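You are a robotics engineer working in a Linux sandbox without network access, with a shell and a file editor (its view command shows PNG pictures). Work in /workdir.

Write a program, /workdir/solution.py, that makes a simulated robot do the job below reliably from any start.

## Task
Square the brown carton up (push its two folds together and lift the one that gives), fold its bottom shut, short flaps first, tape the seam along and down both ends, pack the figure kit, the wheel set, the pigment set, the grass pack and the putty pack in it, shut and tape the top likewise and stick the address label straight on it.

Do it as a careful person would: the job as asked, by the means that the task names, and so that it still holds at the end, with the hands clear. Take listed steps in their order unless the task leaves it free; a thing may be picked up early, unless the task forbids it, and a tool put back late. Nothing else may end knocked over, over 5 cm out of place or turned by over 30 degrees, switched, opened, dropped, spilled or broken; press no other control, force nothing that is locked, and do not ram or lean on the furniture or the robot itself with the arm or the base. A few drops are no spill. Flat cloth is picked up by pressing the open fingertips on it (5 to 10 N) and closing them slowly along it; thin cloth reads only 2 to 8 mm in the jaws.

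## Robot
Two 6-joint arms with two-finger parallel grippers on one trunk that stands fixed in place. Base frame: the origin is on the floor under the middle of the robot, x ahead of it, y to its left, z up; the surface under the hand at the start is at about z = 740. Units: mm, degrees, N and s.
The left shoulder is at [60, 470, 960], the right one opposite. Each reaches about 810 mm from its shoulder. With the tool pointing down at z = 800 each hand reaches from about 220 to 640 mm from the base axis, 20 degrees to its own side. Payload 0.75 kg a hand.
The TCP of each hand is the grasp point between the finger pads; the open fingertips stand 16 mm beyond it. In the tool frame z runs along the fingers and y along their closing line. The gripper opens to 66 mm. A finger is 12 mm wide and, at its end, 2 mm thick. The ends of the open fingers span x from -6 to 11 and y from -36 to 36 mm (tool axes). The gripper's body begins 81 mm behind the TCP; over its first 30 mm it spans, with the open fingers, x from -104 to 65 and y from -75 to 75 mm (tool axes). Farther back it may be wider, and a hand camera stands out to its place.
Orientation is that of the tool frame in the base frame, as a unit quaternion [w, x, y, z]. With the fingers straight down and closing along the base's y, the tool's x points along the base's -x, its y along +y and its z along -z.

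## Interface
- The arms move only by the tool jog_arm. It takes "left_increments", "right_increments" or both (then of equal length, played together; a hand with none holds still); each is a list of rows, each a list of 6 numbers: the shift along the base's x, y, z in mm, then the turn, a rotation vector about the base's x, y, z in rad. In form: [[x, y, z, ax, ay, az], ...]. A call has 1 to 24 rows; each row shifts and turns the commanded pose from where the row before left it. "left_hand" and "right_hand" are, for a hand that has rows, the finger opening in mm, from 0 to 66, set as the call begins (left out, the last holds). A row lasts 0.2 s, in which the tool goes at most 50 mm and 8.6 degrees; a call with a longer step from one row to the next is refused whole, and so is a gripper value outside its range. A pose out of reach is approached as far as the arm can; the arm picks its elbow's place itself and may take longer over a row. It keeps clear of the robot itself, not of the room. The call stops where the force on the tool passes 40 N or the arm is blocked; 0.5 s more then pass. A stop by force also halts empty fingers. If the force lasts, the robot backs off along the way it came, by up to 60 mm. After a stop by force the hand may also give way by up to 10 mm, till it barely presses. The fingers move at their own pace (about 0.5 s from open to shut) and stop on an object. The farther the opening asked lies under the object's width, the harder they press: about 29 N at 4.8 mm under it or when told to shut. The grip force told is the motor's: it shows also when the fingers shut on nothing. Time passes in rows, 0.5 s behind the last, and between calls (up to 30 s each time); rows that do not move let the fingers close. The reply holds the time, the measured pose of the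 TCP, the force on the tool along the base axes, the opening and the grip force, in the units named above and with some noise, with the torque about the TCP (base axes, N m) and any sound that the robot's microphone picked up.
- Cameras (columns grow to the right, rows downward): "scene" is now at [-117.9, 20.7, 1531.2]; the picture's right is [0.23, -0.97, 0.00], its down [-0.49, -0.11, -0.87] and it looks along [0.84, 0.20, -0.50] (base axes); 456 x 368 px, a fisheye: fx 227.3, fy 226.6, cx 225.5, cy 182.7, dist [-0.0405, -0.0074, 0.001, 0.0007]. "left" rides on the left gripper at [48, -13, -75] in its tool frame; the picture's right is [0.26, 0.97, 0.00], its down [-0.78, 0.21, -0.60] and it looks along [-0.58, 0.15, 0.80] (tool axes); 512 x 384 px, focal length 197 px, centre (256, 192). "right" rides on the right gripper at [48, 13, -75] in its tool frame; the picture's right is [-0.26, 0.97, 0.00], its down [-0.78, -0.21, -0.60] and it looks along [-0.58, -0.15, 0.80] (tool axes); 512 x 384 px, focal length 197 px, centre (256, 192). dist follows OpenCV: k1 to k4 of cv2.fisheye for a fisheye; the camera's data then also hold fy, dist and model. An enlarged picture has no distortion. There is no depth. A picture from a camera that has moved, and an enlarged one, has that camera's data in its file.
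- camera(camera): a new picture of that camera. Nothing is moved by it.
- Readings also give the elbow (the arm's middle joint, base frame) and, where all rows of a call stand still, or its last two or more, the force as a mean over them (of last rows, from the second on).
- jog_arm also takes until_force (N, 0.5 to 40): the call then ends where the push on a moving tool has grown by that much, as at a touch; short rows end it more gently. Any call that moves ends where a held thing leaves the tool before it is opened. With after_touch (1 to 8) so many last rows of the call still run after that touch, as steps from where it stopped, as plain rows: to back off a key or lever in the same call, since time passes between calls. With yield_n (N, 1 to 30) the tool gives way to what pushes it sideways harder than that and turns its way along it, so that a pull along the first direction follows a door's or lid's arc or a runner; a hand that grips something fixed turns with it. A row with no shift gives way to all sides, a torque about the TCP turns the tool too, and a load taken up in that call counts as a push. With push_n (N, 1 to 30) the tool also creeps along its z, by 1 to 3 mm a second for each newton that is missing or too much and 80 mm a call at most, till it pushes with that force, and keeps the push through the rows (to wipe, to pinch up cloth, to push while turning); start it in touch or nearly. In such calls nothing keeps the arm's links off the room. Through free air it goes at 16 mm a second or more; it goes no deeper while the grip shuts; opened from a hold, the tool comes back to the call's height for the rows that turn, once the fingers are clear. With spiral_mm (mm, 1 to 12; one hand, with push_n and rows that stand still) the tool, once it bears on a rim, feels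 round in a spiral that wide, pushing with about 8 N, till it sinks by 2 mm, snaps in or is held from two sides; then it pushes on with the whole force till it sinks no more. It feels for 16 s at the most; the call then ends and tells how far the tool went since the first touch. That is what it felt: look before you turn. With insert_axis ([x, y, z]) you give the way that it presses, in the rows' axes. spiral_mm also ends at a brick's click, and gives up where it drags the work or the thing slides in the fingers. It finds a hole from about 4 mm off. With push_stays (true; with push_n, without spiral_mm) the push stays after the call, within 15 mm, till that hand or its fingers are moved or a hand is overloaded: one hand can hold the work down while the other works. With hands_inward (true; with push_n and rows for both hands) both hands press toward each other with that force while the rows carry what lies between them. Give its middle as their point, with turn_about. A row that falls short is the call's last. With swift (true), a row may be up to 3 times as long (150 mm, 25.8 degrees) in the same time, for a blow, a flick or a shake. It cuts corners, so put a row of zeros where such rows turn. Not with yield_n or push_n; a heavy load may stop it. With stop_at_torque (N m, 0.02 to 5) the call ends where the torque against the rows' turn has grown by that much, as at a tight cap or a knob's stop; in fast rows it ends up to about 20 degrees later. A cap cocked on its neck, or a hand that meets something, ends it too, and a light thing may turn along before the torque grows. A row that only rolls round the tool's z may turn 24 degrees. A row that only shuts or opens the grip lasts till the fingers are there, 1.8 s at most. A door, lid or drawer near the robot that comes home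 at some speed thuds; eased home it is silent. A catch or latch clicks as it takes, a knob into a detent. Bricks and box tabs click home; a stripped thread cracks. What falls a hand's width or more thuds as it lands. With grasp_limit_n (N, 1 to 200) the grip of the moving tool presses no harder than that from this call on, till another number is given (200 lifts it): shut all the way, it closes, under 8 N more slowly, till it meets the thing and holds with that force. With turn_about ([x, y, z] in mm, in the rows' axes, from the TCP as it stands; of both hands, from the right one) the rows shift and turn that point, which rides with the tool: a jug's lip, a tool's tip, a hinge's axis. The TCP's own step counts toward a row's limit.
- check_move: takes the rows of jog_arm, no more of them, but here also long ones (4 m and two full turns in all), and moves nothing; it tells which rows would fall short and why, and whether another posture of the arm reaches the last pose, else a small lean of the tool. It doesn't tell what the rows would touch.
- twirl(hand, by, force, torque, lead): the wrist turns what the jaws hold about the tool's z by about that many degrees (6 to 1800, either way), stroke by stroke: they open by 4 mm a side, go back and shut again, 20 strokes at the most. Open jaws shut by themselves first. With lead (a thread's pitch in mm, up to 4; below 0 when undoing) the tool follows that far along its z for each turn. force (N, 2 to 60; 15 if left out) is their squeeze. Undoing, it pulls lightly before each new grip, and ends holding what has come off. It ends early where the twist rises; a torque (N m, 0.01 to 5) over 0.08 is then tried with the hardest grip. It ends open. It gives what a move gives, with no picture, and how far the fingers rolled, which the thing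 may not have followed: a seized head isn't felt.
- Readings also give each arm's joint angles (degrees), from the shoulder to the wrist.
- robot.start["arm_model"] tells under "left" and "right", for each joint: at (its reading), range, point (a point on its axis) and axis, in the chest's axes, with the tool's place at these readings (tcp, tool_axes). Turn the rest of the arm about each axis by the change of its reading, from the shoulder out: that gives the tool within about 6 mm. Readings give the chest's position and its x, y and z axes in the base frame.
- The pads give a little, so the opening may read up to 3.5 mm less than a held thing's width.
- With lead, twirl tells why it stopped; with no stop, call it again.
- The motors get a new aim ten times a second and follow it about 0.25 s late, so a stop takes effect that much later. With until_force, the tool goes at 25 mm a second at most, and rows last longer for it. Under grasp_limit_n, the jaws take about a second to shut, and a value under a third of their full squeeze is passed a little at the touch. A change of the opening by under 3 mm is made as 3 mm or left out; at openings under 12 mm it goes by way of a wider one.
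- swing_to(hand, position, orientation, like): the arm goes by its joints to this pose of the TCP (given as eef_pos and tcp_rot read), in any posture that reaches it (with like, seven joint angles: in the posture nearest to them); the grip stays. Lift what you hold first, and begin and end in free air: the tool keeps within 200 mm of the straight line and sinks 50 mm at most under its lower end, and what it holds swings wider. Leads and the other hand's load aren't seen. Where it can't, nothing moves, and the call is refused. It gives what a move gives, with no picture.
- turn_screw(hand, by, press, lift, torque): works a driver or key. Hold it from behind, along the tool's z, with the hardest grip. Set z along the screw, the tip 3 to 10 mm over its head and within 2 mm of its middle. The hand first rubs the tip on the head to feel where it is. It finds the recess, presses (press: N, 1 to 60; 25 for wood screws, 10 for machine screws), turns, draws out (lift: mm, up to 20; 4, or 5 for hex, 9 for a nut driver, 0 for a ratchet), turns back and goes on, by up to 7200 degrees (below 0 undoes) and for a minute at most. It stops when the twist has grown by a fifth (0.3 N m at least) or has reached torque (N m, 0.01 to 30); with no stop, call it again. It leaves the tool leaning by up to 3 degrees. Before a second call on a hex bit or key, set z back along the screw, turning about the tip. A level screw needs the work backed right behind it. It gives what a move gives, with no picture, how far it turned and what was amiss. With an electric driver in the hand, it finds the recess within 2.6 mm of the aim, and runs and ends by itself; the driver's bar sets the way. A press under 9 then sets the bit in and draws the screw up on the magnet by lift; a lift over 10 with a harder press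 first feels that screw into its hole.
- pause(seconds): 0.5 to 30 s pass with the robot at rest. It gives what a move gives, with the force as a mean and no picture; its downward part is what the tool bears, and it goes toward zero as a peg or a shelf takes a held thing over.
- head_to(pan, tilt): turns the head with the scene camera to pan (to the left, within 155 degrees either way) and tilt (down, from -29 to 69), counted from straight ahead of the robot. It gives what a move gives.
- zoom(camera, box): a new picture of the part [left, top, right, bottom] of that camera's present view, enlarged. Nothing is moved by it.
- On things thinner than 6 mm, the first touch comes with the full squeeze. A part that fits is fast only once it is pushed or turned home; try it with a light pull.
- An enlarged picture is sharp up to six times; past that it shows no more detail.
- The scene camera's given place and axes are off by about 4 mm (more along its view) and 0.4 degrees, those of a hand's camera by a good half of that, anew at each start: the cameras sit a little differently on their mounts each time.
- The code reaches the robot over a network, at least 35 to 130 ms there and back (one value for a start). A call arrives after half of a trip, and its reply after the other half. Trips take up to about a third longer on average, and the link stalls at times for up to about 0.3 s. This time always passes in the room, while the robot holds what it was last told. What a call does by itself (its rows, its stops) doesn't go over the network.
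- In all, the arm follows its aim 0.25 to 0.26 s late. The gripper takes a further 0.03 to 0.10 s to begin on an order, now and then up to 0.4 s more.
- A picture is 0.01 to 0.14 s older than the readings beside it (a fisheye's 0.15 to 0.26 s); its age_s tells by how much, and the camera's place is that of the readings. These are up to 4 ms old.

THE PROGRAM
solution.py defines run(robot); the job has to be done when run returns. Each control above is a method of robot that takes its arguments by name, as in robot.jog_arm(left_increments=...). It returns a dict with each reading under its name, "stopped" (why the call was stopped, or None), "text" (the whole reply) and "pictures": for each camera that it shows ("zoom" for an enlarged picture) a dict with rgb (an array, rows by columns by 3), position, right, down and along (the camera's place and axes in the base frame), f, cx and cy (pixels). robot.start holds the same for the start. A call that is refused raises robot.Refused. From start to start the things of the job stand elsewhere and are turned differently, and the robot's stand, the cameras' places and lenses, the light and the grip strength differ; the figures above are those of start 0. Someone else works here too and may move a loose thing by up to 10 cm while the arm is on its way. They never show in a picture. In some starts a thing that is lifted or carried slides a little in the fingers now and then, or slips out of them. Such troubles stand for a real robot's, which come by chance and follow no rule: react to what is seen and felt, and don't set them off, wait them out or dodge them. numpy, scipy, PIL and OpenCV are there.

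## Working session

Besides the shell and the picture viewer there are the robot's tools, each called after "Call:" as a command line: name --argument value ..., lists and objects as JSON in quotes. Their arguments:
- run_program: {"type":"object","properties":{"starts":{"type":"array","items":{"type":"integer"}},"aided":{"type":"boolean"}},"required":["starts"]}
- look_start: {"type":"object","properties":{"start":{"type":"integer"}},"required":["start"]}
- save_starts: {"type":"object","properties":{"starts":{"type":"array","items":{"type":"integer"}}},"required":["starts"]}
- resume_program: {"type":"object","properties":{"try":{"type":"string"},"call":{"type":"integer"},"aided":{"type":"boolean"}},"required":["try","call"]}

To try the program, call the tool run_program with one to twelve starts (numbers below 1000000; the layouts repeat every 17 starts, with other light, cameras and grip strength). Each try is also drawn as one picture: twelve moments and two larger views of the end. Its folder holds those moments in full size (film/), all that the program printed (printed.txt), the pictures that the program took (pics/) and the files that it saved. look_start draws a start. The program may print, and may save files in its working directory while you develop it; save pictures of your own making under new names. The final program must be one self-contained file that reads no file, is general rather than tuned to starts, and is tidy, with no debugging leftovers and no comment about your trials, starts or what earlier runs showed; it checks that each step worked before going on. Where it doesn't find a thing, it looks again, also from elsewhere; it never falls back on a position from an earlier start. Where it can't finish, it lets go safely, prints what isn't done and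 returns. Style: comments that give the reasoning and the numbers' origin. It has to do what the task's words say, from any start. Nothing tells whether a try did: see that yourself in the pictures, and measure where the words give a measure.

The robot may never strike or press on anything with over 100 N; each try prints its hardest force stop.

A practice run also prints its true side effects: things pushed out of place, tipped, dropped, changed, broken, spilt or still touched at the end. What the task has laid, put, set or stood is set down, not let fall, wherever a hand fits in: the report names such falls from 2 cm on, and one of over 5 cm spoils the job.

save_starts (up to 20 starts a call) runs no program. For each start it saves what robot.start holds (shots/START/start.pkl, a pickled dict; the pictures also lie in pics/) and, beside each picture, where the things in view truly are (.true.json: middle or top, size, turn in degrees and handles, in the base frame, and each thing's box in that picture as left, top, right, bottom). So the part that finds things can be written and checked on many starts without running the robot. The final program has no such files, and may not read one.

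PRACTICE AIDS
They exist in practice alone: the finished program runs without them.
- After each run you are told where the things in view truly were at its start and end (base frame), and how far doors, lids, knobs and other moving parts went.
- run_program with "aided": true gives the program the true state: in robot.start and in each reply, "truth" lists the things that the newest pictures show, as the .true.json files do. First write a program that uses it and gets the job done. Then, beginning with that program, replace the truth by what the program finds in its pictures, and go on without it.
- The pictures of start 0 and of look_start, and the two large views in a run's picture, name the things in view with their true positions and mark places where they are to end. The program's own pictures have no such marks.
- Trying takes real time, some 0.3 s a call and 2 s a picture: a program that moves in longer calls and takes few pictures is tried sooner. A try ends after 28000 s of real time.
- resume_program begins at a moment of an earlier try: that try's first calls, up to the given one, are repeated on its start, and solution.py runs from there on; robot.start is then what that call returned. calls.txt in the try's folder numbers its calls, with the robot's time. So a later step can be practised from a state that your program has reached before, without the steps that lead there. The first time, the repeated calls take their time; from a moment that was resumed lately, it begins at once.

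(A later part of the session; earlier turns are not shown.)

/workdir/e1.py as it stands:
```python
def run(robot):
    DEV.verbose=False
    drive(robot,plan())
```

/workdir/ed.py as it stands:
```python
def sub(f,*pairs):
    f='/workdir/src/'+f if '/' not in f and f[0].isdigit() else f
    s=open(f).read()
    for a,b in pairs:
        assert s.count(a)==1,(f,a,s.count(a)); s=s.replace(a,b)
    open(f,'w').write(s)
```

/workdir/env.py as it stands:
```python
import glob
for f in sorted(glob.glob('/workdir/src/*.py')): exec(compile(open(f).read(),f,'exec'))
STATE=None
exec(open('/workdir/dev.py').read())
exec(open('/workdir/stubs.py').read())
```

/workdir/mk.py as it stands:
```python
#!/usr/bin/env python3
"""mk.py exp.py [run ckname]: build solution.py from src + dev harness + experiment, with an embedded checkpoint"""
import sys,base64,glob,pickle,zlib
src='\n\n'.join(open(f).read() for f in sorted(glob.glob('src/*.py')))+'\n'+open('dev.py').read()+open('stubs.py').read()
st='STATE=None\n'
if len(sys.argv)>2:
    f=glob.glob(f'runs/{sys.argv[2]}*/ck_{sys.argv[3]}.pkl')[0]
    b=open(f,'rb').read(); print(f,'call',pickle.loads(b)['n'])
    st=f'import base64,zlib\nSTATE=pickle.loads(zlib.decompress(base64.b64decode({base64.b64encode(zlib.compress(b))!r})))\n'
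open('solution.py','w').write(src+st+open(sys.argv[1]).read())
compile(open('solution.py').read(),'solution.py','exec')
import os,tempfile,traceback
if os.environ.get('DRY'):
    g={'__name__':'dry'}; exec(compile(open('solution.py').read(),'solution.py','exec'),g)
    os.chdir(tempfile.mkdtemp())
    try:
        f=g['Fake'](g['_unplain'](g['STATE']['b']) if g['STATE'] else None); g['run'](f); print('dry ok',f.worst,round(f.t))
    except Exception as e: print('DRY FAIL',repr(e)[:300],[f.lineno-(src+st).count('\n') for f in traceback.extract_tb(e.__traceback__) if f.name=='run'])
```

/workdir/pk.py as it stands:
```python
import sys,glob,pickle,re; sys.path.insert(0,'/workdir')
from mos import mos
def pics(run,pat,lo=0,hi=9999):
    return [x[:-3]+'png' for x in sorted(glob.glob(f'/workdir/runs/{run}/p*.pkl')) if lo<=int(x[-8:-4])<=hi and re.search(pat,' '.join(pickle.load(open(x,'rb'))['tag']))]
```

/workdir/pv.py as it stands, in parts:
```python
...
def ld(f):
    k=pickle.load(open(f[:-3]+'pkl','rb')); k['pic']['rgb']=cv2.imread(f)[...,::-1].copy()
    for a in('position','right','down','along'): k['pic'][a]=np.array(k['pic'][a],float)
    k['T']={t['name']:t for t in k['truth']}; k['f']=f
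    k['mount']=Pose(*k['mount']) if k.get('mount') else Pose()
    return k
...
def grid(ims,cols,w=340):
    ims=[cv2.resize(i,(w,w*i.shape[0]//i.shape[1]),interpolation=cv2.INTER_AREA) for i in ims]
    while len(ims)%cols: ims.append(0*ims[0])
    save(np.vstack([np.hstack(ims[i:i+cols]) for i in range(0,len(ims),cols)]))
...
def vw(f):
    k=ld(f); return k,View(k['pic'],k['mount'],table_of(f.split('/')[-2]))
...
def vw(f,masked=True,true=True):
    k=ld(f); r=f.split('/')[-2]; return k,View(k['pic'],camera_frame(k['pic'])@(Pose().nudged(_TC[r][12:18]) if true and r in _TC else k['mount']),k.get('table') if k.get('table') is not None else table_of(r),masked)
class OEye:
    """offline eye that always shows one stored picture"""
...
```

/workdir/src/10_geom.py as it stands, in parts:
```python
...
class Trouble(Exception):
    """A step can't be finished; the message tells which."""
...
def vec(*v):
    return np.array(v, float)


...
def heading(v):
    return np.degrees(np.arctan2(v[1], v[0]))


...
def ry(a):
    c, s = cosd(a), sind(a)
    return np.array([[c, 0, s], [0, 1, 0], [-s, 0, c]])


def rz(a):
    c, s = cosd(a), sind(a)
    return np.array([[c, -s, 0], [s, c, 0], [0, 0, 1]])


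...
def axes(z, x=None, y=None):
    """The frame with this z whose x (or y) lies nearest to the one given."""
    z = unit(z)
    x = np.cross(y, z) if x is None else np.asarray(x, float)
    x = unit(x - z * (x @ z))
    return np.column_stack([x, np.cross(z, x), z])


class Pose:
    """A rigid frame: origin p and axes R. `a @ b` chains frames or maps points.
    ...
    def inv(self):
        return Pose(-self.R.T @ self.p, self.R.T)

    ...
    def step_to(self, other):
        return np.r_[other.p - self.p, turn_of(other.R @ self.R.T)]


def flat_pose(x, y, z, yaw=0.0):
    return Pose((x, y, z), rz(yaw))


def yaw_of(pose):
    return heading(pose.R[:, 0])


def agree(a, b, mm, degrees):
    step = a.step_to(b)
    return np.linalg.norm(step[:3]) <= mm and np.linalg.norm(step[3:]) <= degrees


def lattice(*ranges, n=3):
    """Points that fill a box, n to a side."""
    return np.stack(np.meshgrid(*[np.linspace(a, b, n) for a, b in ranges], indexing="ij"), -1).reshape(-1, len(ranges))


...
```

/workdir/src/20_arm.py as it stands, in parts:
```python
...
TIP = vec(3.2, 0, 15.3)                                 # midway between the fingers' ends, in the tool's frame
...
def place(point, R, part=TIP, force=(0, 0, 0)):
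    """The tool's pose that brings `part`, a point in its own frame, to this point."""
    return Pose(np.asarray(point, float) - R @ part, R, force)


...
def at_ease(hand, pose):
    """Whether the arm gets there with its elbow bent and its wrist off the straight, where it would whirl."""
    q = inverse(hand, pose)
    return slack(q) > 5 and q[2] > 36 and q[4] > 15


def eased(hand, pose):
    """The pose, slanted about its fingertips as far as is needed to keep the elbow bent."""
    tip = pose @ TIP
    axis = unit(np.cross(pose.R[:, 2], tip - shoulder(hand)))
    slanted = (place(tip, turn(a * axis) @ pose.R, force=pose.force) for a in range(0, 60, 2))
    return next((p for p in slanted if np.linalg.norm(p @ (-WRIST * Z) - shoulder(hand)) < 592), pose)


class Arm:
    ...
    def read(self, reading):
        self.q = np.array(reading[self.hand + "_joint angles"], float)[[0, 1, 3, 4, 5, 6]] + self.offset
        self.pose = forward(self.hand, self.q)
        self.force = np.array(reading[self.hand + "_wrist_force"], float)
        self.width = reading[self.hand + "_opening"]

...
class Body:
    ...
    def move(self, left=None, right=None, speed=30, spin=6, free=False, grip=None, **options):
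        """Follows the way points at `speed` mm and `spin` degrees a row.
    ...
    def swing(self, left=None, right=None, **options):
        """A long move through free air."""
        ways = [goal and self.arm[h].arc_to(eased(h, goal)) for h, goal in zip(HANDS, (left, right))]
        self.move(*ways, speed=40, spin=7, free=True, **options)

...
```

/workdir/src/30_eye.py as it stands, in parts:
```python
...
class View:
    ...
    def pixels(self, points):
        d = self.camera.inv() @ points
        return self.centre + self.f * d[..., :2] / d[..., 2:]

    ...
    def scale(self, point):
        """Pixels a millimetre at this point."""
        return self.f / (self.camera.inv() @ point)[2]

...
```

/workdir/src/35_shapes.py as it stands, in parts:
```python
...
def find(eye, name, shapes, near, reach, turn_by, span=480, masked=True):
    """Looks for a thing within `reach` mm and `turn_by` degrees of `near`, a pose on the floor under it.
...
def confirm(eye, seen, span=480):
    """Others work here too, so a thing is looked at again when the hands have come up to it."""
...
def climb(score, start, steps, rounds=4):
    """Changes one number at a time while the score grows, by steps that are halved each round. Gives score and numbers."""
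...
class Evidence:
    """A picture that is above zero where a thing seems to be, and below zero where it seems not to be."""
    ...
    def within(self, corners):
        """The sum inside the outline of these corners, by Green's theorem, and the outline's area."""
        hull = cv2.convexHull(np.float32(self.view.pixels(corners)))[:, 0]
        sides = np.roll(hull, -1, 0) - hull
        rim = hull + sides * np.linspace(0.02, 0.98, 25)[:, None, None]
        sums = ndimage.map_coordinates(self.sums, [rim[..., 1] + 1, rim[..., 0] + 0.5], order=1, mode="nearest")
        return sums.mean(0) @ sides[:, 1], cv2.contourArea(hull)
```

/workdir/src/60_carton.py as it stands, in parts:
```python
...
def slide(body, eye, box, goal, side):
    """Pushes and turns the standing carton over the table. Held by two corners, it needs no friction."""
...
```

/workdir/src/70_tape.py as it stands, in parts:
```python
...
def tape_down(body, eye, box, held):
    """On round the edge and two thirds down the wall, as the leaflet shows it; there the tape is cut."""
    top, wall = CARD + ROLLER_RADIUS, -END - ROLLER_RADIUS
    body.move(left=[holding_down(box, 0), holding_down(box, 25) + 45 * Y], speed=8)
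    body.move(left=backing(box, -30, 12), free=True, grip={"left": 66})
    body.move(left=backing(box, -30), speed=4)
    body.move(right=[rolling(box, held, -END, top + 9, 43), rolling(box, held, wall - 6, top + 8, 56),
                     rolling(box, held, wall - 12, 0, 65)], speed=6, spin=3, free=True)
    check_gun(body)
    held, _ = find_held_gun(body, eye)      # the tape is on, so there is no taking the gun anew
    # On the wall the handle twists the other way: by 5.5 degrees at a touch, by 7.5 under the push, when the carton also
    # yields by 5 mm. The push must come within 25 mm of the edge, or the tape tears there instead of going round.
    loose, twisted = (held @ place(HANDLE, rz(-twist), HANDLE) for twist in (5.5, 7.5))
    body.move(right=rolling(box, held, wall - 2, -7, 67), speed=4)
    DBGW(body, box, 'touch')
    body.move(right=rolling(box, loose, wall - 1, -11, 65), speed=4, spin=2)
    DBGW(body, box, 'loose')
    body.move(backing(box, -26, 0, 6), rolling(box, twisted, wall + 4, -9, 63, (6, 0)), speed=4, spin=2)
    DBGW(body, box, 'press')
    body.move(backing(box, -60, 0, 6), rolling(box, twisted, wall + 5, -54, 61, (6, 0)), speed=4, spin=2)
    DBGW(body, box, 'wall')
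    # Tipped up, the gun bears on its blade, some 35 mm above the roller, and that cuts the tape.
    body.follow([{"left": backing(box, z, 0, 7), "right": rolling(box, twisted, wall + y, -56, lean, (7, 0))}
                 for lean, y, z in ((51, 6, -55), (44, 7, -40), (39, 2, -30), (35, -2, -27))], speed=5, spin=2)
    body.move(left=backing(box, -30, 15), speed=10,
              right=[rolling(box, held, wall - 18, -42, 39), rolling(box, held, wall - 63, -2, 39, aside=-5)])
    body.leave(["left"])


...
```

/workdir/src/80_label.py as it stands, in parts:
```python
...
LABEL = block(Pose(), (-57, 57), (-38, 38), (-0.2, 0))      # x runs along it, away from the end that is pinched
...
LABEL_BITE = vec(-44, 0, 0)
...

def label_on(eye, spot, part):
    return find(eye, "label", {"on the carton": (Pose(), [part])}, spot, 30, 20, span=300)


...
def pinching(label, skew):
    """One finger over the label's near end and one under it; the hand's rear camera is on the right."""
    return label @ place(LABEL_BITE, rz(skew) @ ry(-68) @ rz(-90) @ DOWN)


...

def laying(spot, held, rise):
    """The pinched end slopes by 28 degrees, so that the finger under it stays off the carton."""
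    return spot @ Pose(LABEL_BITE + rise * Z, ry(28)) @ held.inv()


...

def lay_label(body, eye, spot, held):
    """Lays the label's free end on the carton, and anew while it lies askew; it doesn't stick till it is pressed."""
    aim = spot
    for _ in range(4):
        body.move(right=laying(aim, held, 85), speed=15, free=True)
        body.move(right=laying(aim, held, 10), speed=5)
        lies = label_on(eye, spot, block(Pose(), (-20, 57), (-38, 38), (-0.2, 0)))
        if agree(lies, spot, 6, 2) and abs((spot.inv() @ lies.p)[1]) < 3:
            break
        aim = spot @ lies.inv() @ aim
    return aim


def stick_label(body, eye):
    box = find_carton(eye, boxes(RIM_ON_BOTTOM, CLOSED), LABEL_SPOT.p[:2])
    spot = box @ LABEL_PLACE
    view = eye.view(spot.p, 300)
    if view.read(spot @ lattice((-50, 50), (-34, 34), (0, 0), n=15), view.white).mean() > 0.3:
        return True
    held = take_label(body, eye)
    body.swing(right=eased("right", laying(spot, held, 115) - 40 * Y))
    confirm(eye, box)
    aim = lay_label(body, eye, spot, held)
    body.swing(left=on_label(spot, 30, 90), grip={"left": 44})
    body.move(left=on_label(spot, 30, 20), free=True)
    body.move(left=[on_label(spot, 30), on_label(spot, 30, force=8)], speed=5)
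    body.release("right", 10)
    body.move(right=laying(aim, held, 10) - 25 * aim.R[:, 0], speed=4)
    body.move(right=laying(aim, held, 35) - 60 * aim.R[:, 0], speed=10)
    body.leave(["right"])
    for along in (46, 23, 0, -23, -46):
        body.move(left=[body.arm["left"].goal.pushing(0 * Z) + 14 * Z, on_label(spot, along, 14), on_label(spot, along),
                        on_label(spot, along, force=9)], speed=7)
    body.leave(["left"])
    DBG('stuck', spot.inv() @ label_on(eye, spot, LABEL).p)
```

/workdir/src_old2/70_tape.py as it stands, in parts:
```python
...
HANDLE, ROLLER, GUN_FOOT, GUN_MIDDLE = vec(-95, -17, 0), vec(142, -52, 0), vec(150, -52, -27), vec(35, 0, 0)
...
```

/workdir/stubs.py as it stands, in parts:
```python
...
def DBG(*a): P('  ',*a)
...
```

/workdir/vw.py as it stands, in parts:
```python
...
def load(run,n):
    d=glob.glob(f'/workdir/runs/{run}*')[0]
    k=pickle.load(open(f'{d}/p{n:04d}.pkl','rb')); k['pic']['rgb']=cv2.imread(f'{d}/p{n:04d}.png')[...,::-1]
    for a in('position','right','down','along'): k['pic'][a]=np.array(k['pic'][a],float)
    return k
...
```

Call:
run_program --starts '[2,3,5]' --aided true

```text
start 2: the program ran to its end; ended at 1843 s after 814 calls; force stops 0; side effects: none; picture: runs/092_start2/film.png
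truly, at the start (base frame, mm): brown carton middle [418.0, -118.0, 742.0], turned -89.0 degrees; figure kit middle [249.0, 28.0, 753.0], turned -97.0 degrees; brown carton inside top [379.0, -119.0, 818.0], turned -89.0 degrees; wheel set middle [261.0, 178.0, 755.0], turned 179.0 degrees; pigment set middle [478.0, 79.0, 757.0], turned -35.0 degrees; grass pack middle [377.0, 104.0, 752.0], turned -131.0 degrees; putty pack middle [573.0, 128.0, 754.0], turned -58.0 degrees; address label middle [575.0, -58.0, 815.0], turned -94.0 degrees; brown carton back bottom flap middle [336.0, -269.0, 751.0], turned to 0.0 degrees (shut 90.0, open 0.0); brown carton back wall middle [420.0, -268.0, 751.0], turned to 178.0 degrees (shut 90.0, open 0.0); brown carton front bottom flap middle [335.0, -119.0, 742.0], turned to 0.0 degrees (shut 90.0, open 0.0); brown carton left bottom flap middle [338.0, -84.0, 748.0], turned to 0.0 degrees (shut 90.0, open 0.0); brown carton left wall middle [418.0, -83.0, 748.0], turned to 2.0 degrees (shut 90.0, open 0.0); brown carton back top flap middle [504.0, -267.0, 751.0], turned to 0.0 degrees (shut 90.0, open 0.0); brown carton front top flap middle [502.0, -117.0, 742.0], turned to 0.0 degrees (shut 90.0, open 0.0); brown carton left top flap middle [498.0, -82.0, 748.0], turned to 0.0 degrees (shut 90.0, open 0.0)
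truly, at the end (base frame, mm): brown carton middle [420.0, 208.0, 787.0], turned -90.0 degrees; figure kit middle [326.0, 292.0, 760.0], turned 180.0 degrees; brown carton inside top [343.0, 208.0, 748.0], turned -90.0 degrees; wheel set middle [324.0, 121.0, 762.0], turned 180.0 degrees; pigment set middle [325.0, 235.0, 763.0], turned -179.0 degrees; grass pack middle [326.0, 182.0, 758.0], turned 177.0 degrees; putty pack middle [326.0, 195.0, 783.0], turned 178.0 degrees; address label middle [306.0, 207.0, 835.0], turned 0.0 degrees; brown carton left top flap middle [344.0, 282.0, 829.0], turned to 90.0 degrees (shut 90.0, open 0.0); brown carton back top flap middle [305.0, 209.0, 833.0], turned to 90.3 degrees (shut 90.0, open 0.0); brown carton left wall middle [344.0, 320.0, 787.0], turned to 89.9 degrees (shut 90.0, open 0.0); brown carton front top flap middle [382.0, 208.0, 833.0], turned to 90.2 degrees (shut 90.0, open 0.0); brown carton back wall middle [266.0, 209.0, 787.0], turned to 90.1 degrees (shut 90.0, open 0.0); brown carton right top flap middle [343.0, 135.0, 829.0], turned to 90.0 degrees (shut 90.0, open 0.0); red tape gun middle [412.0, -465.0, 769.0], turned -7.0 degrees; brown carton left bottom flap middle [344.0, 282.0, 745.0], turned to 89.7 degrees (shut 90.0, open 0.0)
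truly, parts that move: brown carton back bottom flap turns from 90 (shut) to 0 (open) degrees: 0 at the start, 0 to 90.3 on the way, 90 at the end; brown carton back wall turns from 90 (shut) to 0 (open) degrees: 178 at the start, 47.3 to 178 on the way, 90.1 at the end; brown carton front bottom flap turns from 90 (shut) to 0 (open) degrees: 0 at the start, 0 to 90.3 on the way, 90 at the end; brown carton left bottom flap turns from 90 (shut) to 0 (open) degrees: 0 at the start, 0 to 137.1 on the way, 89.7 at the end; brown carton left wall turns from 90 (shut) to 0 (open) degrees: 2 at the start, 2 to 132.7 on the way, 89.9 at the end; brown carton back top flap turns from 90 (shut) to 0 (open) degrees: 0 at the start, -73.6 to 90.3 on the way, 90.3 at the end; brown carton front top flap turns from 90 (shut) to 0 (open) degrees: 0 at the start, -73.3 to 90.3 on the way, 90.2 at the end; brown carton left top flap turns from 90 (shut) to 0 (open) degrees: 0 at the start, 0 to 136.5 on the way, 90 at the end

start 3: the program ran to its end; ended at 1752 s after 799 calls; force stops 0; side effects: none; picture: runs/092_start3/film.png
truly, at the start (base frame, mm): brown carton middle [318.0, -208.0, 742.0], turned -73.0 degrees; figure kit middle [243.0, -14.0, 753.0], turned -87.0 degrees; brown carton inside top [280.0, -219.0, 818.0], turned -73.0 degrees; wheel set middle [332.0, 34.0, 755.0], turned -87.0 degrees; pigment set middle [432.0, 53.0, 757.0], turned -138.0 degrees; grass pack middle [325.0, 122.0, 752.0], turned -43.0 degrees; putty pack middle [542.0, 16.0, 754.0], turned -139.0 degrees; address label middle [568.0, -120.0, 815.0], turned -108.0 degrees; brown carton back top flap middle [441.0, -327.0, 751.0], turned to 0.0 degrees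 (shut 90.0, open 0.0); brown carton back wall middle [361.0, -351.0, 751.0], turned to 178.0 degrees (shut 90.0, open 0.0); brown carton left top flap middle [384.0, -151.0, 748.0], turned to 0.0 degrees (shut 90.0, open 0.0); brown carton left wall middle [308.0, -174.0, 748.0], turned to 2.0 degrees (shut 90.0, open 0.0); brown carton back bottom flap middle [280.0, -375.0, 751.0], turned to 0.0 degrees (shut 90.0, open 0.0); carton leaflet middle [656.0, -482.0, 873.0], turned -90.0 degrees; brown carton front top flap middle [398.0, -184.0, 742.0], turned to 0.0 degrees (shut 90.0, open 0.0); red tape gun middle [347.0, -544.0, 769.0], turned -10.0 degrees
truly, at the end (base frame, mm): brown carton middle [431.0, 135.0, 787.0], turned -90.0 degrees; figure kit middle [336.0, 214.0, 760.0], turned 178.0 degrees; brown carton inside top [354.0, 135.0, 748.0], turned -90.0 degrees; wheel set middle [338.0, 47.0, 762.0], turned 179.0 degrees; pigment set middle [336.0, 159.0, 763.0], turned -180.0 degrees; grass pack middle [337.0, 106.0, 758.0], turned -180.0 degrees; putty pack middle [338.0, 123.0, 782.0], turned 1.0 degrees; address label middle [314.0, 135.0, 835.0], turned 1.0 degrees; brown carton left top flap middle [354.0, 208.0, 829.0], turned to 89.9 degrees (shut 90.0, open 0.0); brown carton left wall middle [354.0, 246.0, 787.0], turned to 89.8 degrees (shut 90.0, open 0.0); brown carton back top flap middle [315.0, 134.0, 833.0], turned to 90.2 degrees (shut 90.0, open 0.0); brown carton front top flap middle [393.0, 135.0, 833.0], turned to 90.1 degrees (shut 90.0, open 0.0); red tape gun middle [343.0, -547.0, 769.0], turned -9.0 degrees; brown carton back wall middle [277.0, 135.0, 787.0], turned to 90.2 degrees (shut 90.0, open 0.0)
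truly, parts that move: brown carton back top flap turns from 90 (shut) to 0 (open) degrees: 0 at the start, -72.7 to 90.3 on the way, 90.2 at the end; brown carton back wall turns from 90 (shut) to 0 (open) degrees: 178 at the start, 47.9 to 178 on the way, 90.2 at the end; brown carton left top flap turns from 90 (shut) to 0 (open) degrees: 0 at the start, 0 to 136.5 on the way, 89.9 at the end; brown carton left wall turns from 90 (shut) to 0 (open) degrees: 2 at the start, 2 to 132.1 on the way, 89.8 at the end; brown carton back bottom flap turns from 90 (shut) to 0 (open) degrees: 0 at the start, 0 to 90.3 on the way, 90 at the end; brown carton front top flap turns from 90 (shut) to 0 (open) degrees: 0 at the start, -72.1 to 90.3 on the way, 90.1 at the end; brown carton left bottom flap turns from 90 (shut) to 0 (open) degrees: 0 at the start, 0 to 136.9 on the way, 89.7 at the end; brown carton front bottom flap turns from 90 (shut) to 0 (open) degrees: 0 at the start, 0 to 90.3 on the way, 90 at the end

start 5: the program ran to its end; ended at 1717 s after 795 calls; force stops 0; side effects: none; picture: runs/092_start5/film.png
truly, at the start (base frame, mm): figure kit middle [243.0, 82.0, 753.0], turned -88.0 degrees; brown carton inside top [384.0, -158.0, 818.0], turned -96.0 degrees; wheel set middle [349.0, 39.0, 755.0], turned 19.0 degrees; pigment set middle [449.0, 112.0, 757.0], turned -2.0 degrees; grass pack middle [279.0, 173.0, 752.0], turned 157.0 degrees; putty pack middle [630.0, 172.0, 754.0], turned 123.0 degrees; address label middle [595.0, 38.0, 815.0], turned -86.0 degrees; brown carton back bottom flap middle [325.0, -302.0, 751.0], turned to 0.0 degrees (shut 90.0, open 0.0); brown carton front bottom flap middle [340.0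, -153.0, 742.0], turned to 0.0 degrees (shut 90.0, open 0.0); brown carton left bottom flap middle [347.0, -119.0, 748.0], turned to 0.0 degrees (shut 90.0, open 0.0); brown carton back wall middle [408.0, -311.0, 751.0], turned to 178.0 degrees (shut 90.0, open 0.0); brown carton left wall middle [427.0, -127.0, 748.0], turned to 2.0 degrees (shut 90.0, open 0.0); brown carton back top flap middle [491.0, -319.0, 751.0], turned to 0.0 degrees (shut 90.0, open 0.0); brown carton front top flap middle [506.0, -170.0, 742.0], turned to 0.0 degrees (shut 90.0, open 0.0); brown carton left top flap middle [506.0, -135.0, 748.0], turned to 0.0 degrees (shut 90.0, open 0.0); red tape gun middle [404.0, -499.0, 769.0], turned 7.0 degrees
truly, at the end (base frame, mm): brown carton middle [428.0, 202.0, 787.0], turned -92.0 degrees; address label middle [318.0, 207.0, 835.0], turned -2.0 degrees; brown carton left top flap middle [354.0, 279.0, 829.0], turned to 89.9 degrees (shut 90.0, open 0.0); brown carton back top flap middle [313.0, 207.0, 833.0], turned to 90.2 degrees (shut 90.0, open 0.0); brown carton left wall middle [356.0, 317.0, 787.0], turned to 89.9 degrees (shut 90.0, open 0.0); brown carton front top flap middle [390.0, 204.0, 833.0], turned to 90.2 degrees (shut 90.0, open 0.0); brown carton back wall middle [275.0, 208.0, 787.0], turned to 90.1 degrees (shut 90.0, open 0.0); brown carton right top flap middle [349.0, 132.0, 829.0], turned to 89.9 degrees (shut 90.0, open 0.0); red tape gun middle [408.0, -507.0, 769.0], turned 8.0 degrees; brown carton back bottom flap middle [313.0, 207.0, 742.0], turned to 90.0 degrees (shut 90.0, open 0.0)
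truly, parts that move: brown carton back bottom flap turns from 90 (shut) to 0 (open) degrees: 0 at the start, 0 to 90.3 on the way, 90 at the end; brown carton front bottom flap turns from 90 (shut) to 0 (open) degrees: 0 at the start, 0 to 90.3 on the way, 90 at the end; brown carton left bottom flap turns from 90 (shut) to 0 (open) degrees: 0 at the start, 0 to 137.6 on the way, 89.7 at the end; brown carton back wall turns from 90 (shut) to 0 (open) degrees: 178 at the start, 48.2 to 178 on the way, 90.1 at the end; brown carton left wall turns from 90 (shut) to 0 (open) degrees: 2 at the start, 2 to 131.8 on the way, 89.9 at the end; brown carton back top flap turns from 90 (shut) to 0 (open) degrees: 0 at the start, -76.9 to 90.3 on the way, 90.2 at the end; brown carton front top flap turns from 90 (shut) to 0 (open) degrees: 0 at the start, -77.2 to 90.3 on the way, 90.2 at the end; brown carton left top flap turns from 90 (shut) to 0 (open) degrees: 0 at the start, 0 to 136.5 on the way, 89.9 at the end
```

```bash
cd /workdir && W=170 ./G 092 'TROUBLE|GAVE|ALL DONE|stuck'; for s in 2 3 5; do grep ' W ' runs/092_start$s/log.txt | sed -E 's/^[0-9]+ W //; s/  +/ /g; s/\[ /[/g; s/\.( |\])/\1/g' | paste - - - - - | tr '\t' '|'; done; sed -n '/CK s16/,$p' runs/092_start3/log.txt | cut -c1-130
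```

```text
== 092_start2
812 stuck [-1.1 2.2 0. ]
814 ALL DONE
== 092_start3
797 stuck [-18.7 -2. 0. ]
799 ALL DONE
== 092_start5
73 TROUBLE clear_packs the grass pack has been moved ['clear_packs:993', 'set_aside:975', 'pick_pack:943', 'confirm_pack:872']
793 stuck [1.1 -0.7 0. ]
795 ALL DONE
end [2 -99 16] tw 3.4 F [5 5]|touch [5 -125 -11] tw -2.0 F [-1 0]|loose [-3 -123 -15] tw -6.7 F [-1 -1]|press [-5 -123 -15] tw -7.6 F [-10 -9]|wall [-4 -122 -57] tw -7.9 F [-9 1]
end [-2 -98 15] tw 2.7 F [5 4]|touch [-2 -121 -11] tw -2.0 F [-1 0]|loose [-9 -122 -15] tw -6.6 F [-3 -2]|press [-6 -122 -16] tw -8.2 F [-12 -9]|wall [-7 -122 -62] tw -9.0 F [-9 2]
end [0 -101 15] tw 2.5 F [6 2]|touch [4 -123 -12] tw -1.9 F [-2 -0]|loose [-4 -122 -16] tw -7.1 F [-2 -2]|press [-4 -123 -17] tw -8.0 F [-10 -10]|wall [-2 -123 -60] tw -8.5 F [-10 2]
end [1 -124 2] tw -2.0 F [3 4]|touch [-1 -123 -12] tw -2.5 F [-0 1]|loose [-7 -122 -14] tw -6.5 F [-2 -1]|press [-7 -124 -17] tw -9.3 F [-12 -10]|wall [-7 -122 -60] tw -9.0 F [-10 3]
end [2 -101 15] tw 2.4 F [6 7]|touch [-1 -124 -12] tw -2.1 F [-2 -1]|loose [-10 -122 -16] tw -6.0 F [-2 -2]|press [-4 -124 -20] tw -8.7 F [-10 -10]|wall [-2 -122 -61] tw -8.1 F [-8 1]
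end [1 -100 15] tw 2.3 F [5 5]|touch [-1 -122 -10] tw -1.1 F [1 0]|loose [-6 -121 -12] tw -4.9 F [-2 -1]|press [-9 -122 -14] tw -7.3 F [-11 -10]|wall [-5 -123 -63] tw -8.1 F [-9 0]
end [1 -110 13] tw 1.9 F [4 4]|touch [1 -122 -11] tw -1.7 F [-0 1]|loose [-7 -121 -14] tw -5.7 F [-3 -2]|press [-6 -122 -17] tw -7.9 F [-11 -9]|wall [-3 -123 -61] tw -8.0 F [-10 1]
end [-3 -130 -2] tw -0.8 F [3 -2]|touch [0 -123 -12] tw -1.3 F [-2 1]|loose [-5 -122 -16] tw -5.9 F [-2 -0]|press [-4 -123 -16] tw -7.1 F [-11 -10]|wall [-5 -123 -61] tw -7.4 F [-11 2]
end [3 -97 16] tw 4.0 F [5 3]|touch [-1 -123 -10] tw -6.2 F [1 -2]|loose [-3 -122 -4] tw -7.1 F [-4 -0]|press [-3 -122 -11] tw -11.4 F [-10 -9]|wall [-4 -123 -60] tw -13.2 F [-8 -0]
end [2 -94 15] tw 4.0 F [5 3]|touch [1 -124 -15] tw -7.0 F [1 0]|loose [-1 -121 -6] tw -7.1 F [-5 0]|press [-0 -122 -12] tw -11.0 F [-10 -9]|wall [-2 -121 -60] tw -12.6 F [-7 1]
end [4 -97 15] tw 3.9 F [5 1]|touch [0 -122 -13] tw -7.1 F [0 -0]|loose [-2 -122 -7] tw -7.4 F [-7 -2]|press [-3 -122 -16] tw -12.3 F [-11 -9]|wall [-3 -123 -63] tw -14.0 F [-8 1]
end [3 -99 15] tw 3.4 F [5 1]|touch [-1 -124 -12] tw -6.5 F [-1 0]|loose [-0 -123 -7] tw -7.6 F [-6 -1]|press [-3 -123 -13] tw -12.0 F [-9 -10]|wall [-5 -122 -62] tw -13.4 F [-9 1]
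735 CK s16_tape_right_half t=1613
737    see carton 0.19 (90, 90) [338.  23. 834.] -1.8 err [-3.2  0.6] 0.2 lt=89.9 lw=89.8
741    confirm carton 0.19 0.19 [0.7 0.  0. ]
748    see carton 0.19 (90, 90) [342. 207. 834.] 0.0 err [-4.1  0.4] 1.0 bt=90.2 ft=90.2 lB=89.7 lt=89.9 lw=89.8 rt=89.9
748 CK s17_make_room t=1638
749    see carton 0.19 (90, 90) [343. 208. 834.] 0.0 err [-3.7  1.4] 1.0 bt=90.2 ft=90.2 lB=89.7 lt=89.9 lw=89.8 rt=89.9
751    see label 0.26 on its feeder [ 566. -117.  815.] -17.4 err [-2.2  2.7  0. ] 0.6
756    confirm label 0.25 0.25 [-0.7  0.   0. ]
764    confirm carton 0.16 0.16 [1.1 0.  0. ]
768    see label 0.27 on the carton [304. 207. 836.] 92.1 err [-3.4 -3.  -8.5] 2.1
772    see label 0.18 on the carton [308. 238. 836.] 88.8 err [ -2.5  40.9 -21.5] 0.8
776    see label 0.18 on the carton [313. 219. 836.] 88.2 err [ -2.2  53.  -22.5] -0.8
780    see label 0.19 on the carton [311. 189. 836.] 90.9 err [ -2.7  32.4 -24.5] 0.9
797    see label 0.26 on the carton [311. 189. 836.] 91.4 err [-3.4 54.   0.5] 0.4
797    stuck [-18.7  -2.    0. ]
798    see carton 0.21 (90, 90) [350. 136. 834.] 0.7 err [-3.8  1.2] 0.7 bt=90.2 ft=90.1 lB=89.7 lt=89.9 lw=89.8
799 CK s18_stick_label t=1749
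799 ALL DONE
```

View /workdir/runs/092_start3/film.png

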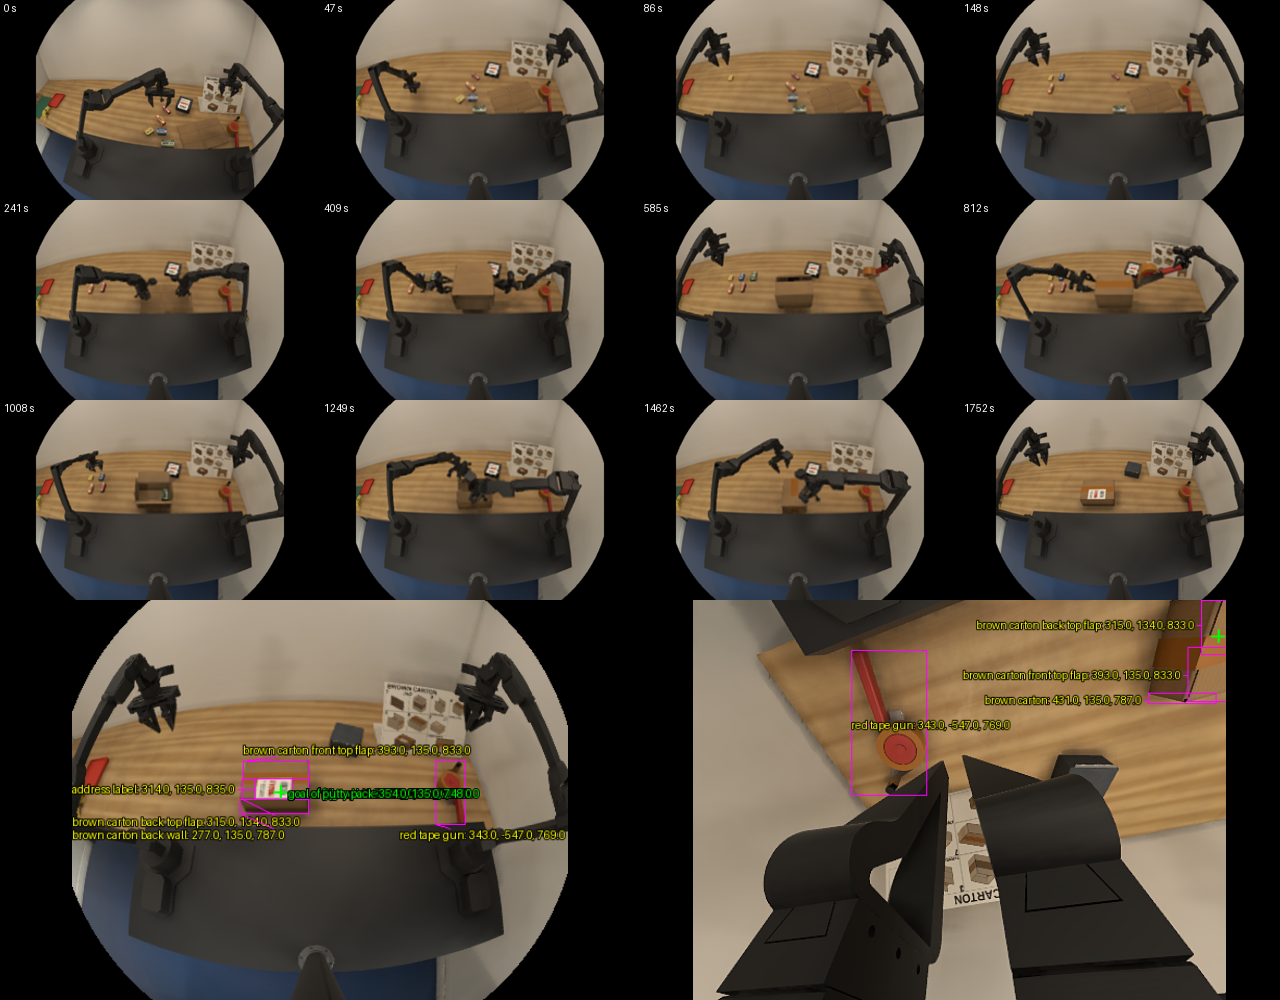

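```bash
cd /workdir && cat > t.py <<'E'
exec(open('pv.py').read())
fs=pics('092_start3','stick_label',760)
for f in fs:
    k=ld(f); print(f[-8:-4],k['T'].get('address label',{}).get('centre'),k['T'].get('brown carton inside',{}).get('top'),k['arms']['right'][0].round())
grid([ld(f)['pic']['rgb'] for f in fs[:6]],3,400)
f=open('/workdir/runs/092_start3/tr.pkl','rb')
while True:
    try: r=pickle.load(f)
    except EOFError: break
    if 762<=r['n']<=786:
        l=r['right']; print(r['n'],'pose',l['pose'][0].round(),'e',l['pose'][0]-l['goal'][0],'F',l['F'],l['w'])
E
python3 t.py
```

```text
0764 [307.0, 157.0, 925.0] [346.0, 206.0, 748.0] [311. 108. 960.]
0768 [307.0, 210.0, 844.0] [346.0, 207.0, 748.0] [310. 151. 851.]
0772 [310.0, 197.0, 857.0] [349.0, 172.0, 748.0] [313. 160. 880.]
0776 [315.0, 166.0, 858.0] [355.0, 141.0, 748.0] [319. 127. 880.]
0780 [314.0, 157.0, 860.0] [354.0, 134.0, 748.0] [319. 116. 884.]
0797 [314.0, 135.0, 835.0] [354.0, 135.0, 748.0] [ 288. -379. 1164.]
0798 [314.0, 135.0, 835.0] [354.0, 135.0, 748.0] [ 288. -379. 1164.]
0799 [314.0, 135.0, 835.0] [354.0, 135.0, 748.0] [ 288. -379. 1164.]
762 pose [311. 108. 960.] e [-0.8 -1.8  2.1] F [-0.4 -1.   3.1] 0.0
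765 pose [309. 150. 931.] e [-2.6 -0.3  3.3] F [ -5.4 -10.3   2.1] 0.0
766 pose [310. 151. 851.] e [-1.9  0.4 -1.6] F [-4.4 -7.5  6.5] 0.0
769 pose [312. 149. 910.] e [ -2.9  -1.6 -17.8] F [  3.7   3.9 -10.1] 0.0
770 pose [313. 159. 879.] e [-1.9  8.6 26.1] F [-3.2 -3.5 12.9] 2.1
773 pose [319. 120. 918.] e [ 1.4 -0.3 -9.5] F [  7.3  12.6 -10.2] 0.0
774 pose [319. 127. 881.] e [ 1.1  6.  27.9] F [-3.6 -3.1 12. ] 1.6
777 pose [315. 108. 917.] e [ -0.9  -1.5 -11.1] F [  0.2   4.  -10.4] 0.0
778 pose [319. 116. 886.] e [ 2.3  6.3 32.9] F [-4.7 -4.2 11.4] 0.5
781 pose [319. 116. 885.] e [ 2.7  6.9 32.2] F [-2.6 -2.3 10.6] 0.5
782 pose [319. 116. 885.] e [ 2.7  6.9 32.2] F [-2.5 -2.8 10.3] 0.5
783 pose [319. 116. 885.] e [ 2.7  6.9 32.2] F [-1.7 -0.6 11. ] 0.5
784 pose [319. 117. 887.] e [ 2.4  7.8 34. ] F [ 0.9  1.9 -0.2] 10.1
785 pose [316. 104. 868.] e [ 4.   0.8 15.7] F [ 5.8  6.9 -2.7] 9.6
786 pose [316.  69. 886.] e [3.2 0.9 8.6] F [ 6.5 10.2 -6.4] 9.6
```

View /workdir/v/a.png

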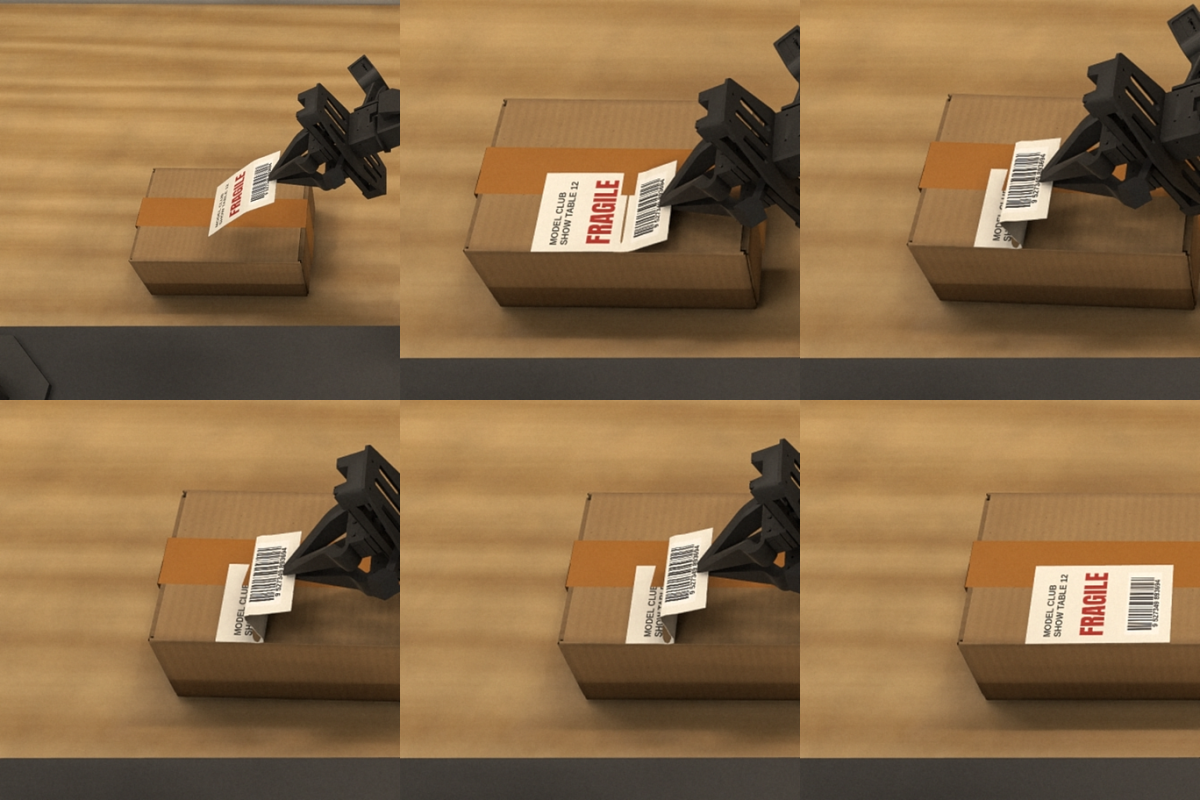

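```bash
cd /workdir && cat > t.py <<'E'
exec(open('pv.py').read())
import glob
ims=[]
for r in ['087_start0','090_start4','092_start2','092_start3','092_start5']:
    fs=pics(r,'stick_label'); 
    print(r,[l.split('carton')[1].strip()[:70] for l in open(f'runs/{r}/log.txt') if 'see label' in l and 'on the carton' in l][:2])
    air=[f for f in fs if 'confirm' in ' '.join(ld(f)['tag']) and 'take_label' not in ' '.join(ld(f)['tag'])][0]
    k,v=vw(air,true=False); t=k['T']['address label']; tool=Pose(*k['arms']['right'][:2]); print('  air',air[-8:-4],tool.inv()@vec(*t['centre']),t['yaw'],t['tilt'],t.get('size'))
    c=v.pixels(vec(*t['centre'])); ims.append(cv2.resize(cv2.getRectSubPix(v.rgb,(160,160),(float(c[0]),float(c[1]))),(400,400),interpolation=cv2.INTER_CUBIC))
    l=[f for f in fs if 'lay_label' in ' '.join(ld(f)['tag'])][0]; k=ld(l); t=k['T']['address label']; print('  laid',t['centre'],t['yaw'],'carton',k['T']['brown carton']['yaw'],k['T']['brown carton inside']['top'])
grid(ims,5,250)
E
python3 t.py
```

```text
087_start0 ['[309. 202. 836.] 89.3 err [ 0.4 -3.6 -8.5] 1.3', '[309. 204. 836.] 88.7 err [ 0.7 -0.3  0.5] 0.7']
  air 0750 [  5.5 -10.2  58.6] -2.0 42 [76.0, 114.0, 0.0]
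  laid [309.0, 206.0, 844.0] -2.0 carton -92.0 [345.0, 204.0, 748.0]
090_start4 ['[309. 202. 836.] 88.8 err [-2.4 -7.1 -8.5] -0.2', '[308. 205. 836.] 90.0 err [-2.  -2.3  0.5] 1.0']
  air 0746 [ 1.3 -6.8 61.6] 0.0 42 [76.0, 114.0, 0.0]
  laid [311.0, 209.0, 844.0] -1.0 carton -91.0 [345.0, 207.0, 748.0]
092_start2 ['[306. 202. 836.] 89.3 err [-0.1 -5.6 -8.5] -0.7', '[306. 205. 836.] 89.3 err [-0.4 -1.9  0.5] -0.7']
  air 0791 [ 2.6 -6.4 59.7] -1.0 41 [76.0, 114.0, 0.0]
  laid [306.0, 208.0, 844.0] 0.0 carton -90.0 [344.0, 207.0, 748.0]
092_start3 ['[304. 207. 836.] 92.1 err [-3.4 -3.  -8.5] 2.1', '[308. 238. 836.] 88.8 err [ -2.5  40.9 -21.5] 0.8']
  air 0764 [ 4.6 -7.5 59.3] 0.0 41 [76.0, 114.0, 0.0]
  laid [307.0, 210.0, 844.0] 0.0 carton -91.0 [346.0, 207.0, 748.0]
092_start5 ['[311. 201. 836.] 88.8 err [-4.9 -2.6 -8.5] -0.2', '[314. 207. 836.] 88.8 err [-4.6 -1.6 -9.5] 0.8']
  air 0768 [  0.4 -10.3  55.1] -2.0 42 [76.0, 114.0, 0.0]
  laid [316.0, 204.0, 844.0] -1.0 carton -92.0 [352.0, 205.0, 748.0]
```

View /workdir/v/a.png

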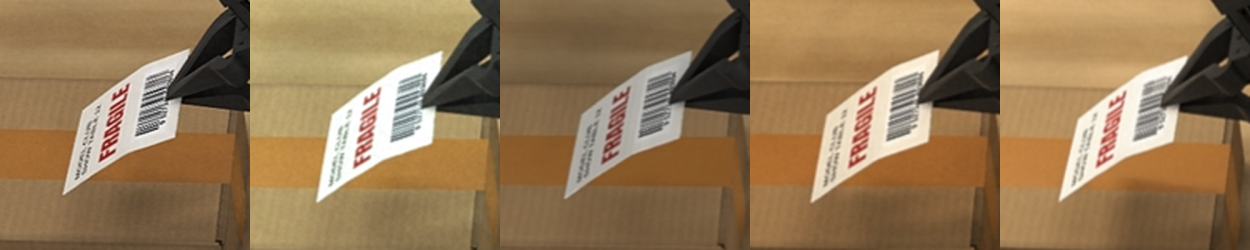

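```bash
cd /workdir && cat > t2.py <<'E'
from ed import sub
s=open('src/80_label.py').read()
a=s.index('def lay_label'); b=s.index('def stick_label')
s=s[:a]+s[b:]
open('src/80_label.py','w').write(s)
sub('80_label.py',
('''def label_on(eye, spot, part):
    return find(eye, "label", {"on the carton": (Pose(), [part])}, spot, 30, 20, span=300)
''','''def find_held_label(body, eye, held):
    """A label may stick at its first touch, so how it sits in the fingers is seen while it hangs. It bends in thirds."""
    pinch = body.arm["right"].pose @ held
    view = eye.view(pinch @ (40 * X), 280)
    brush = cv2.getStructuringElement(cv2.MORPH_ELLIPSE, (int(15 * view.scale(pinch.p)) * 2 + 1,) * 2)
    paper = cv2.morphologyEx(np.uint8(view.white), cv2.MORPH_CLOSE, brush) > 0
    evidence = Evidence(view, np.select([paper, view.blind], [1, 0], -1))

    def cover(numbers):
        frame, sums = pinch @ flat_pose(*numbers[:2], 0, numbers[2]) @ Pose((-57 - LABEL_BITE[0]) * X), []
        for bend in (0, *numbers[3:]):
            frame = frame @ Pose(R=ry(bend))
            sums.append(evidence.within(frame @ lattice((0, 38), (-38, 38), (0, 0), n=2)))
            frame = frame @ Pose(38 * X)
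        return np.sum(sums, 0)

    total, numbers = max((climb(lambda numbers: cover(numbers)[0], (0, 0, twist, 19, 5), (2, 2, 2, 2, 4), 5)
                          for twist in (0, -15, 15)), key=first)
    DBG('label held %.2f' % (total / cover(numbers)[1]), numbers)
    if total < 0.5 * cover(numbers)[1]:
        raise Trouble("the label isn't in the fingers")
    return held @ flat_pose(*numbers[:2], 0, numbers[2])
'''),
('''def laying(spot, held, rise):
    """The pinched end slopes by 28 degrees, so that the finger under it stays off the carton."""
    return spot @ Pose(LABEL_BITE + rise * Z, ry(28)) @ held.inv()
''','''def laying(spot, held, along, rise):
    """The pinched end slopes by 28 degrees, so that the finger under it stays off the carton."""
    return spot @ Pose(LABEL_BITE + (along, 0, rise), ry(28)) @ held.inv()
'''),
('''.mean() > 0.3:
        return True
''','''.mean() > 0.3:
        if not agree(find(eye, "label", {"on the carton": (Pose(), [LABEL])}, spot, 30, 20, span=300), spot, 30, 5):
            raise Trouble("the label has gone on askew")
        return True
'''),
('''    body.swing(right=eased("right", laying(spot, held, 115) - 40 * Y))
    confirm(eye, box)
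    aim = lay_label(body, eye, spot, held)
''','''    body.swing(right=eased("right", laying(spot, held, -40, 115)))
    held = find_held_label(body, eye, held)
    confirm(eye, box)
    # The free end comes down 70 mm under the pinch. The hand then draws back, so that this end needn't slide.
    body.move(right=laying(spot, held, 22, 85), speed=15, free=True)
    body.move(right=[laying(spot, held, *way) for way in ((22, 68), (5, 40), (0, 10))], speed=5)
'''),
('''laying(aim, held, 10) - 25 * aim.R[:, 0]''','laying(spot, held, -25, 10)'),
('''laying(aim, held, 35) - 60 * aim.R[:, 0]''','laying(spot, held, -60, 35)'),
('''    DBG('stuck', spot.inv() @ label_on(eye, spot, LABEL).p)
''',''))
sub('70_tape.py',('''    loose, twisted = (held @ place(HANDLE, rz(-twist), HANDLE) for twist in (5.5, 7.5))
''','''    play = np.clip(6.5 + np.degrees(held.R[1, 0]), 0, 5.5)      # in a weak grip the gun's weight has taken that up
    loose, twisted = (held @ place(HANDLE, rz(-twist), HANDLE) for twist in (play, 7))
'''),('by 7.5 under the push','by 7 under the push'))
E
python3 t2.py; cat > t.py <<'E'
exec(open('pv.py').read())
import types,time
for r in ['087_start0','090_start4','092_start2','092_start3','092_start5']:
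    fs=pics(r,'stick_label')
    air=[f for f in fs if 'confirm' in ' '.join(ld(f)['tag']) and 'take_label' not in ' '.join(ld(f)['tag'])][0]
    k=ld(air); tool=Pose(*k['arms']['right'][:2]); e=OEye(air,False)
    b=types.SimpleNamespace(arm={'right':types.SimpleNamespace(pose=tool)})
    yaw=[float(l.split(']')[1].split()[0]) for l in open(f'runs/{r}/log.txt') if 'on its feeder' in l][-1]
    p=[l.split('[')[1].split(']')[0].split() for l in open(f'runs/{r}/log.txt') if 'on its feeder' in l][-1]
    label=flat_pose(*map(float,p),yaw); skew=next(s for s in range(0,41,4) if at_ease('right',pinching(label,s)+25*Z))
    held=Pose(TIP,axes(Y,x=pinching(label,skew).R.T@label.R[:,0]))
    t0=time.time(); h=find_held_label(b,e,held); print(r,skew,'yaw nominal %.1f fitted %.1f true'%(yaw_of(tool@held)-90,heading((tool@h).R[:,1])%360-180),k['T']['address label']['yaw'],'%.1fs'%(time.time()-t0))
    for tw,off in((12,5),(-20,-10)):
        h2=find_held_label(b,e,held@flat_pose(0,off,0,tw)); print('     ',h.step_to(h2))
E
python3 t.py
```

```text
   label held 0.95 [-0.2  1.8 -0.8 12.6  3.8]
087_start0 0 yaw nominal -0.6 fitted -1.6 true -2.0 0.3s
   label held 0.96 [ -0.4  -3.5 -13.   14.4   1. ]
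      [-0.3  0.   0.6  0.  -0.3  0. ]
   label held 0.95 [-4.  10.8 19.  14.5  0. ]
      [-0.3  0.   0.2  0.  -0.2  0. ]
   label held 0.97 [ 1.4 -1.5  1.1 11.8  3. ]
090_start4 0 yaw nominal -0.9 fitted 0.4 true 0.0 0.3s
   label held 0.97 [  0.1  -6.6 -10.5  10.9   5. ]
      [0.  0.  0.1 0.  0.4 0. ]
   label held 0.97 [-1.5  8.4 20.9 13.2  0.2]
      [-0.1  0.   0.1  0.  -0.2  0. ]
   label held 0.97 [ 2.  -2.9  0.9 11.   5. ]
092_start2 0 yaw nominal -0.2 fitted -0.0 true -1.0 0.3s
   label held 0.97 [  0.4  -8.1 -11.   11.    5. ]
      [0.  0.  0.1 0.  0.1 0. ]
   label held 0.97 [-0.8  7.  20.2 12.8  1.2]
      [-0.3  0.  -0.3  0.  -0.6  0. ]
   label held 0.97 [ 2.8  0.8  1.9 10.5  5.5]
092_start3 0 yaw nominal -0.4 fitted 1.2 true 0.0 0.3s
   label held 0.97 [  1.5  -4.8 -10.6  11.5   3. ]
      [-0.1  0.  -0.3  0.  -0.5  0. ]
   label held 0.97 [-1.2 10.9 21.  13.   0. ]
      [-0.1  0.  -0.2  0.  -0.9  0. ]
   label held 0.93 [-1.9 -0.2  1.  14.2  0.8]
092_start5 0 yaw nominal -1.6 fitted -1.0 true -2.0 0.4s
   label held 0.93 [ -2.8  -4.8 -10.5  13.2   3. ]
      [0.  0.  0.2 0.  0.5 0. ]
   label held 0.93 [-5.2  8.5 21.1 14.   1. ]
      [ 0.   0.  -0.2  0.   0.1  0. ]
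```

```bash
cd /workdir && python3 - <<'E'
from ed import sub
sub('80_label.py',('(0, 0, twist, 19, 5)','(0, 0, twist, 12, 4)'),('comes down 70 mm under','comes down 62 mm under'),('laying(spot, held, 22, 85)','laying(spot, held, 19, 80)'),('((22, 68), (5, 40), (0, 10))','((19, 62), (4, 36), (0, 10))'))
E
python3 mk.py e1.py
```

```text
(no output)
```

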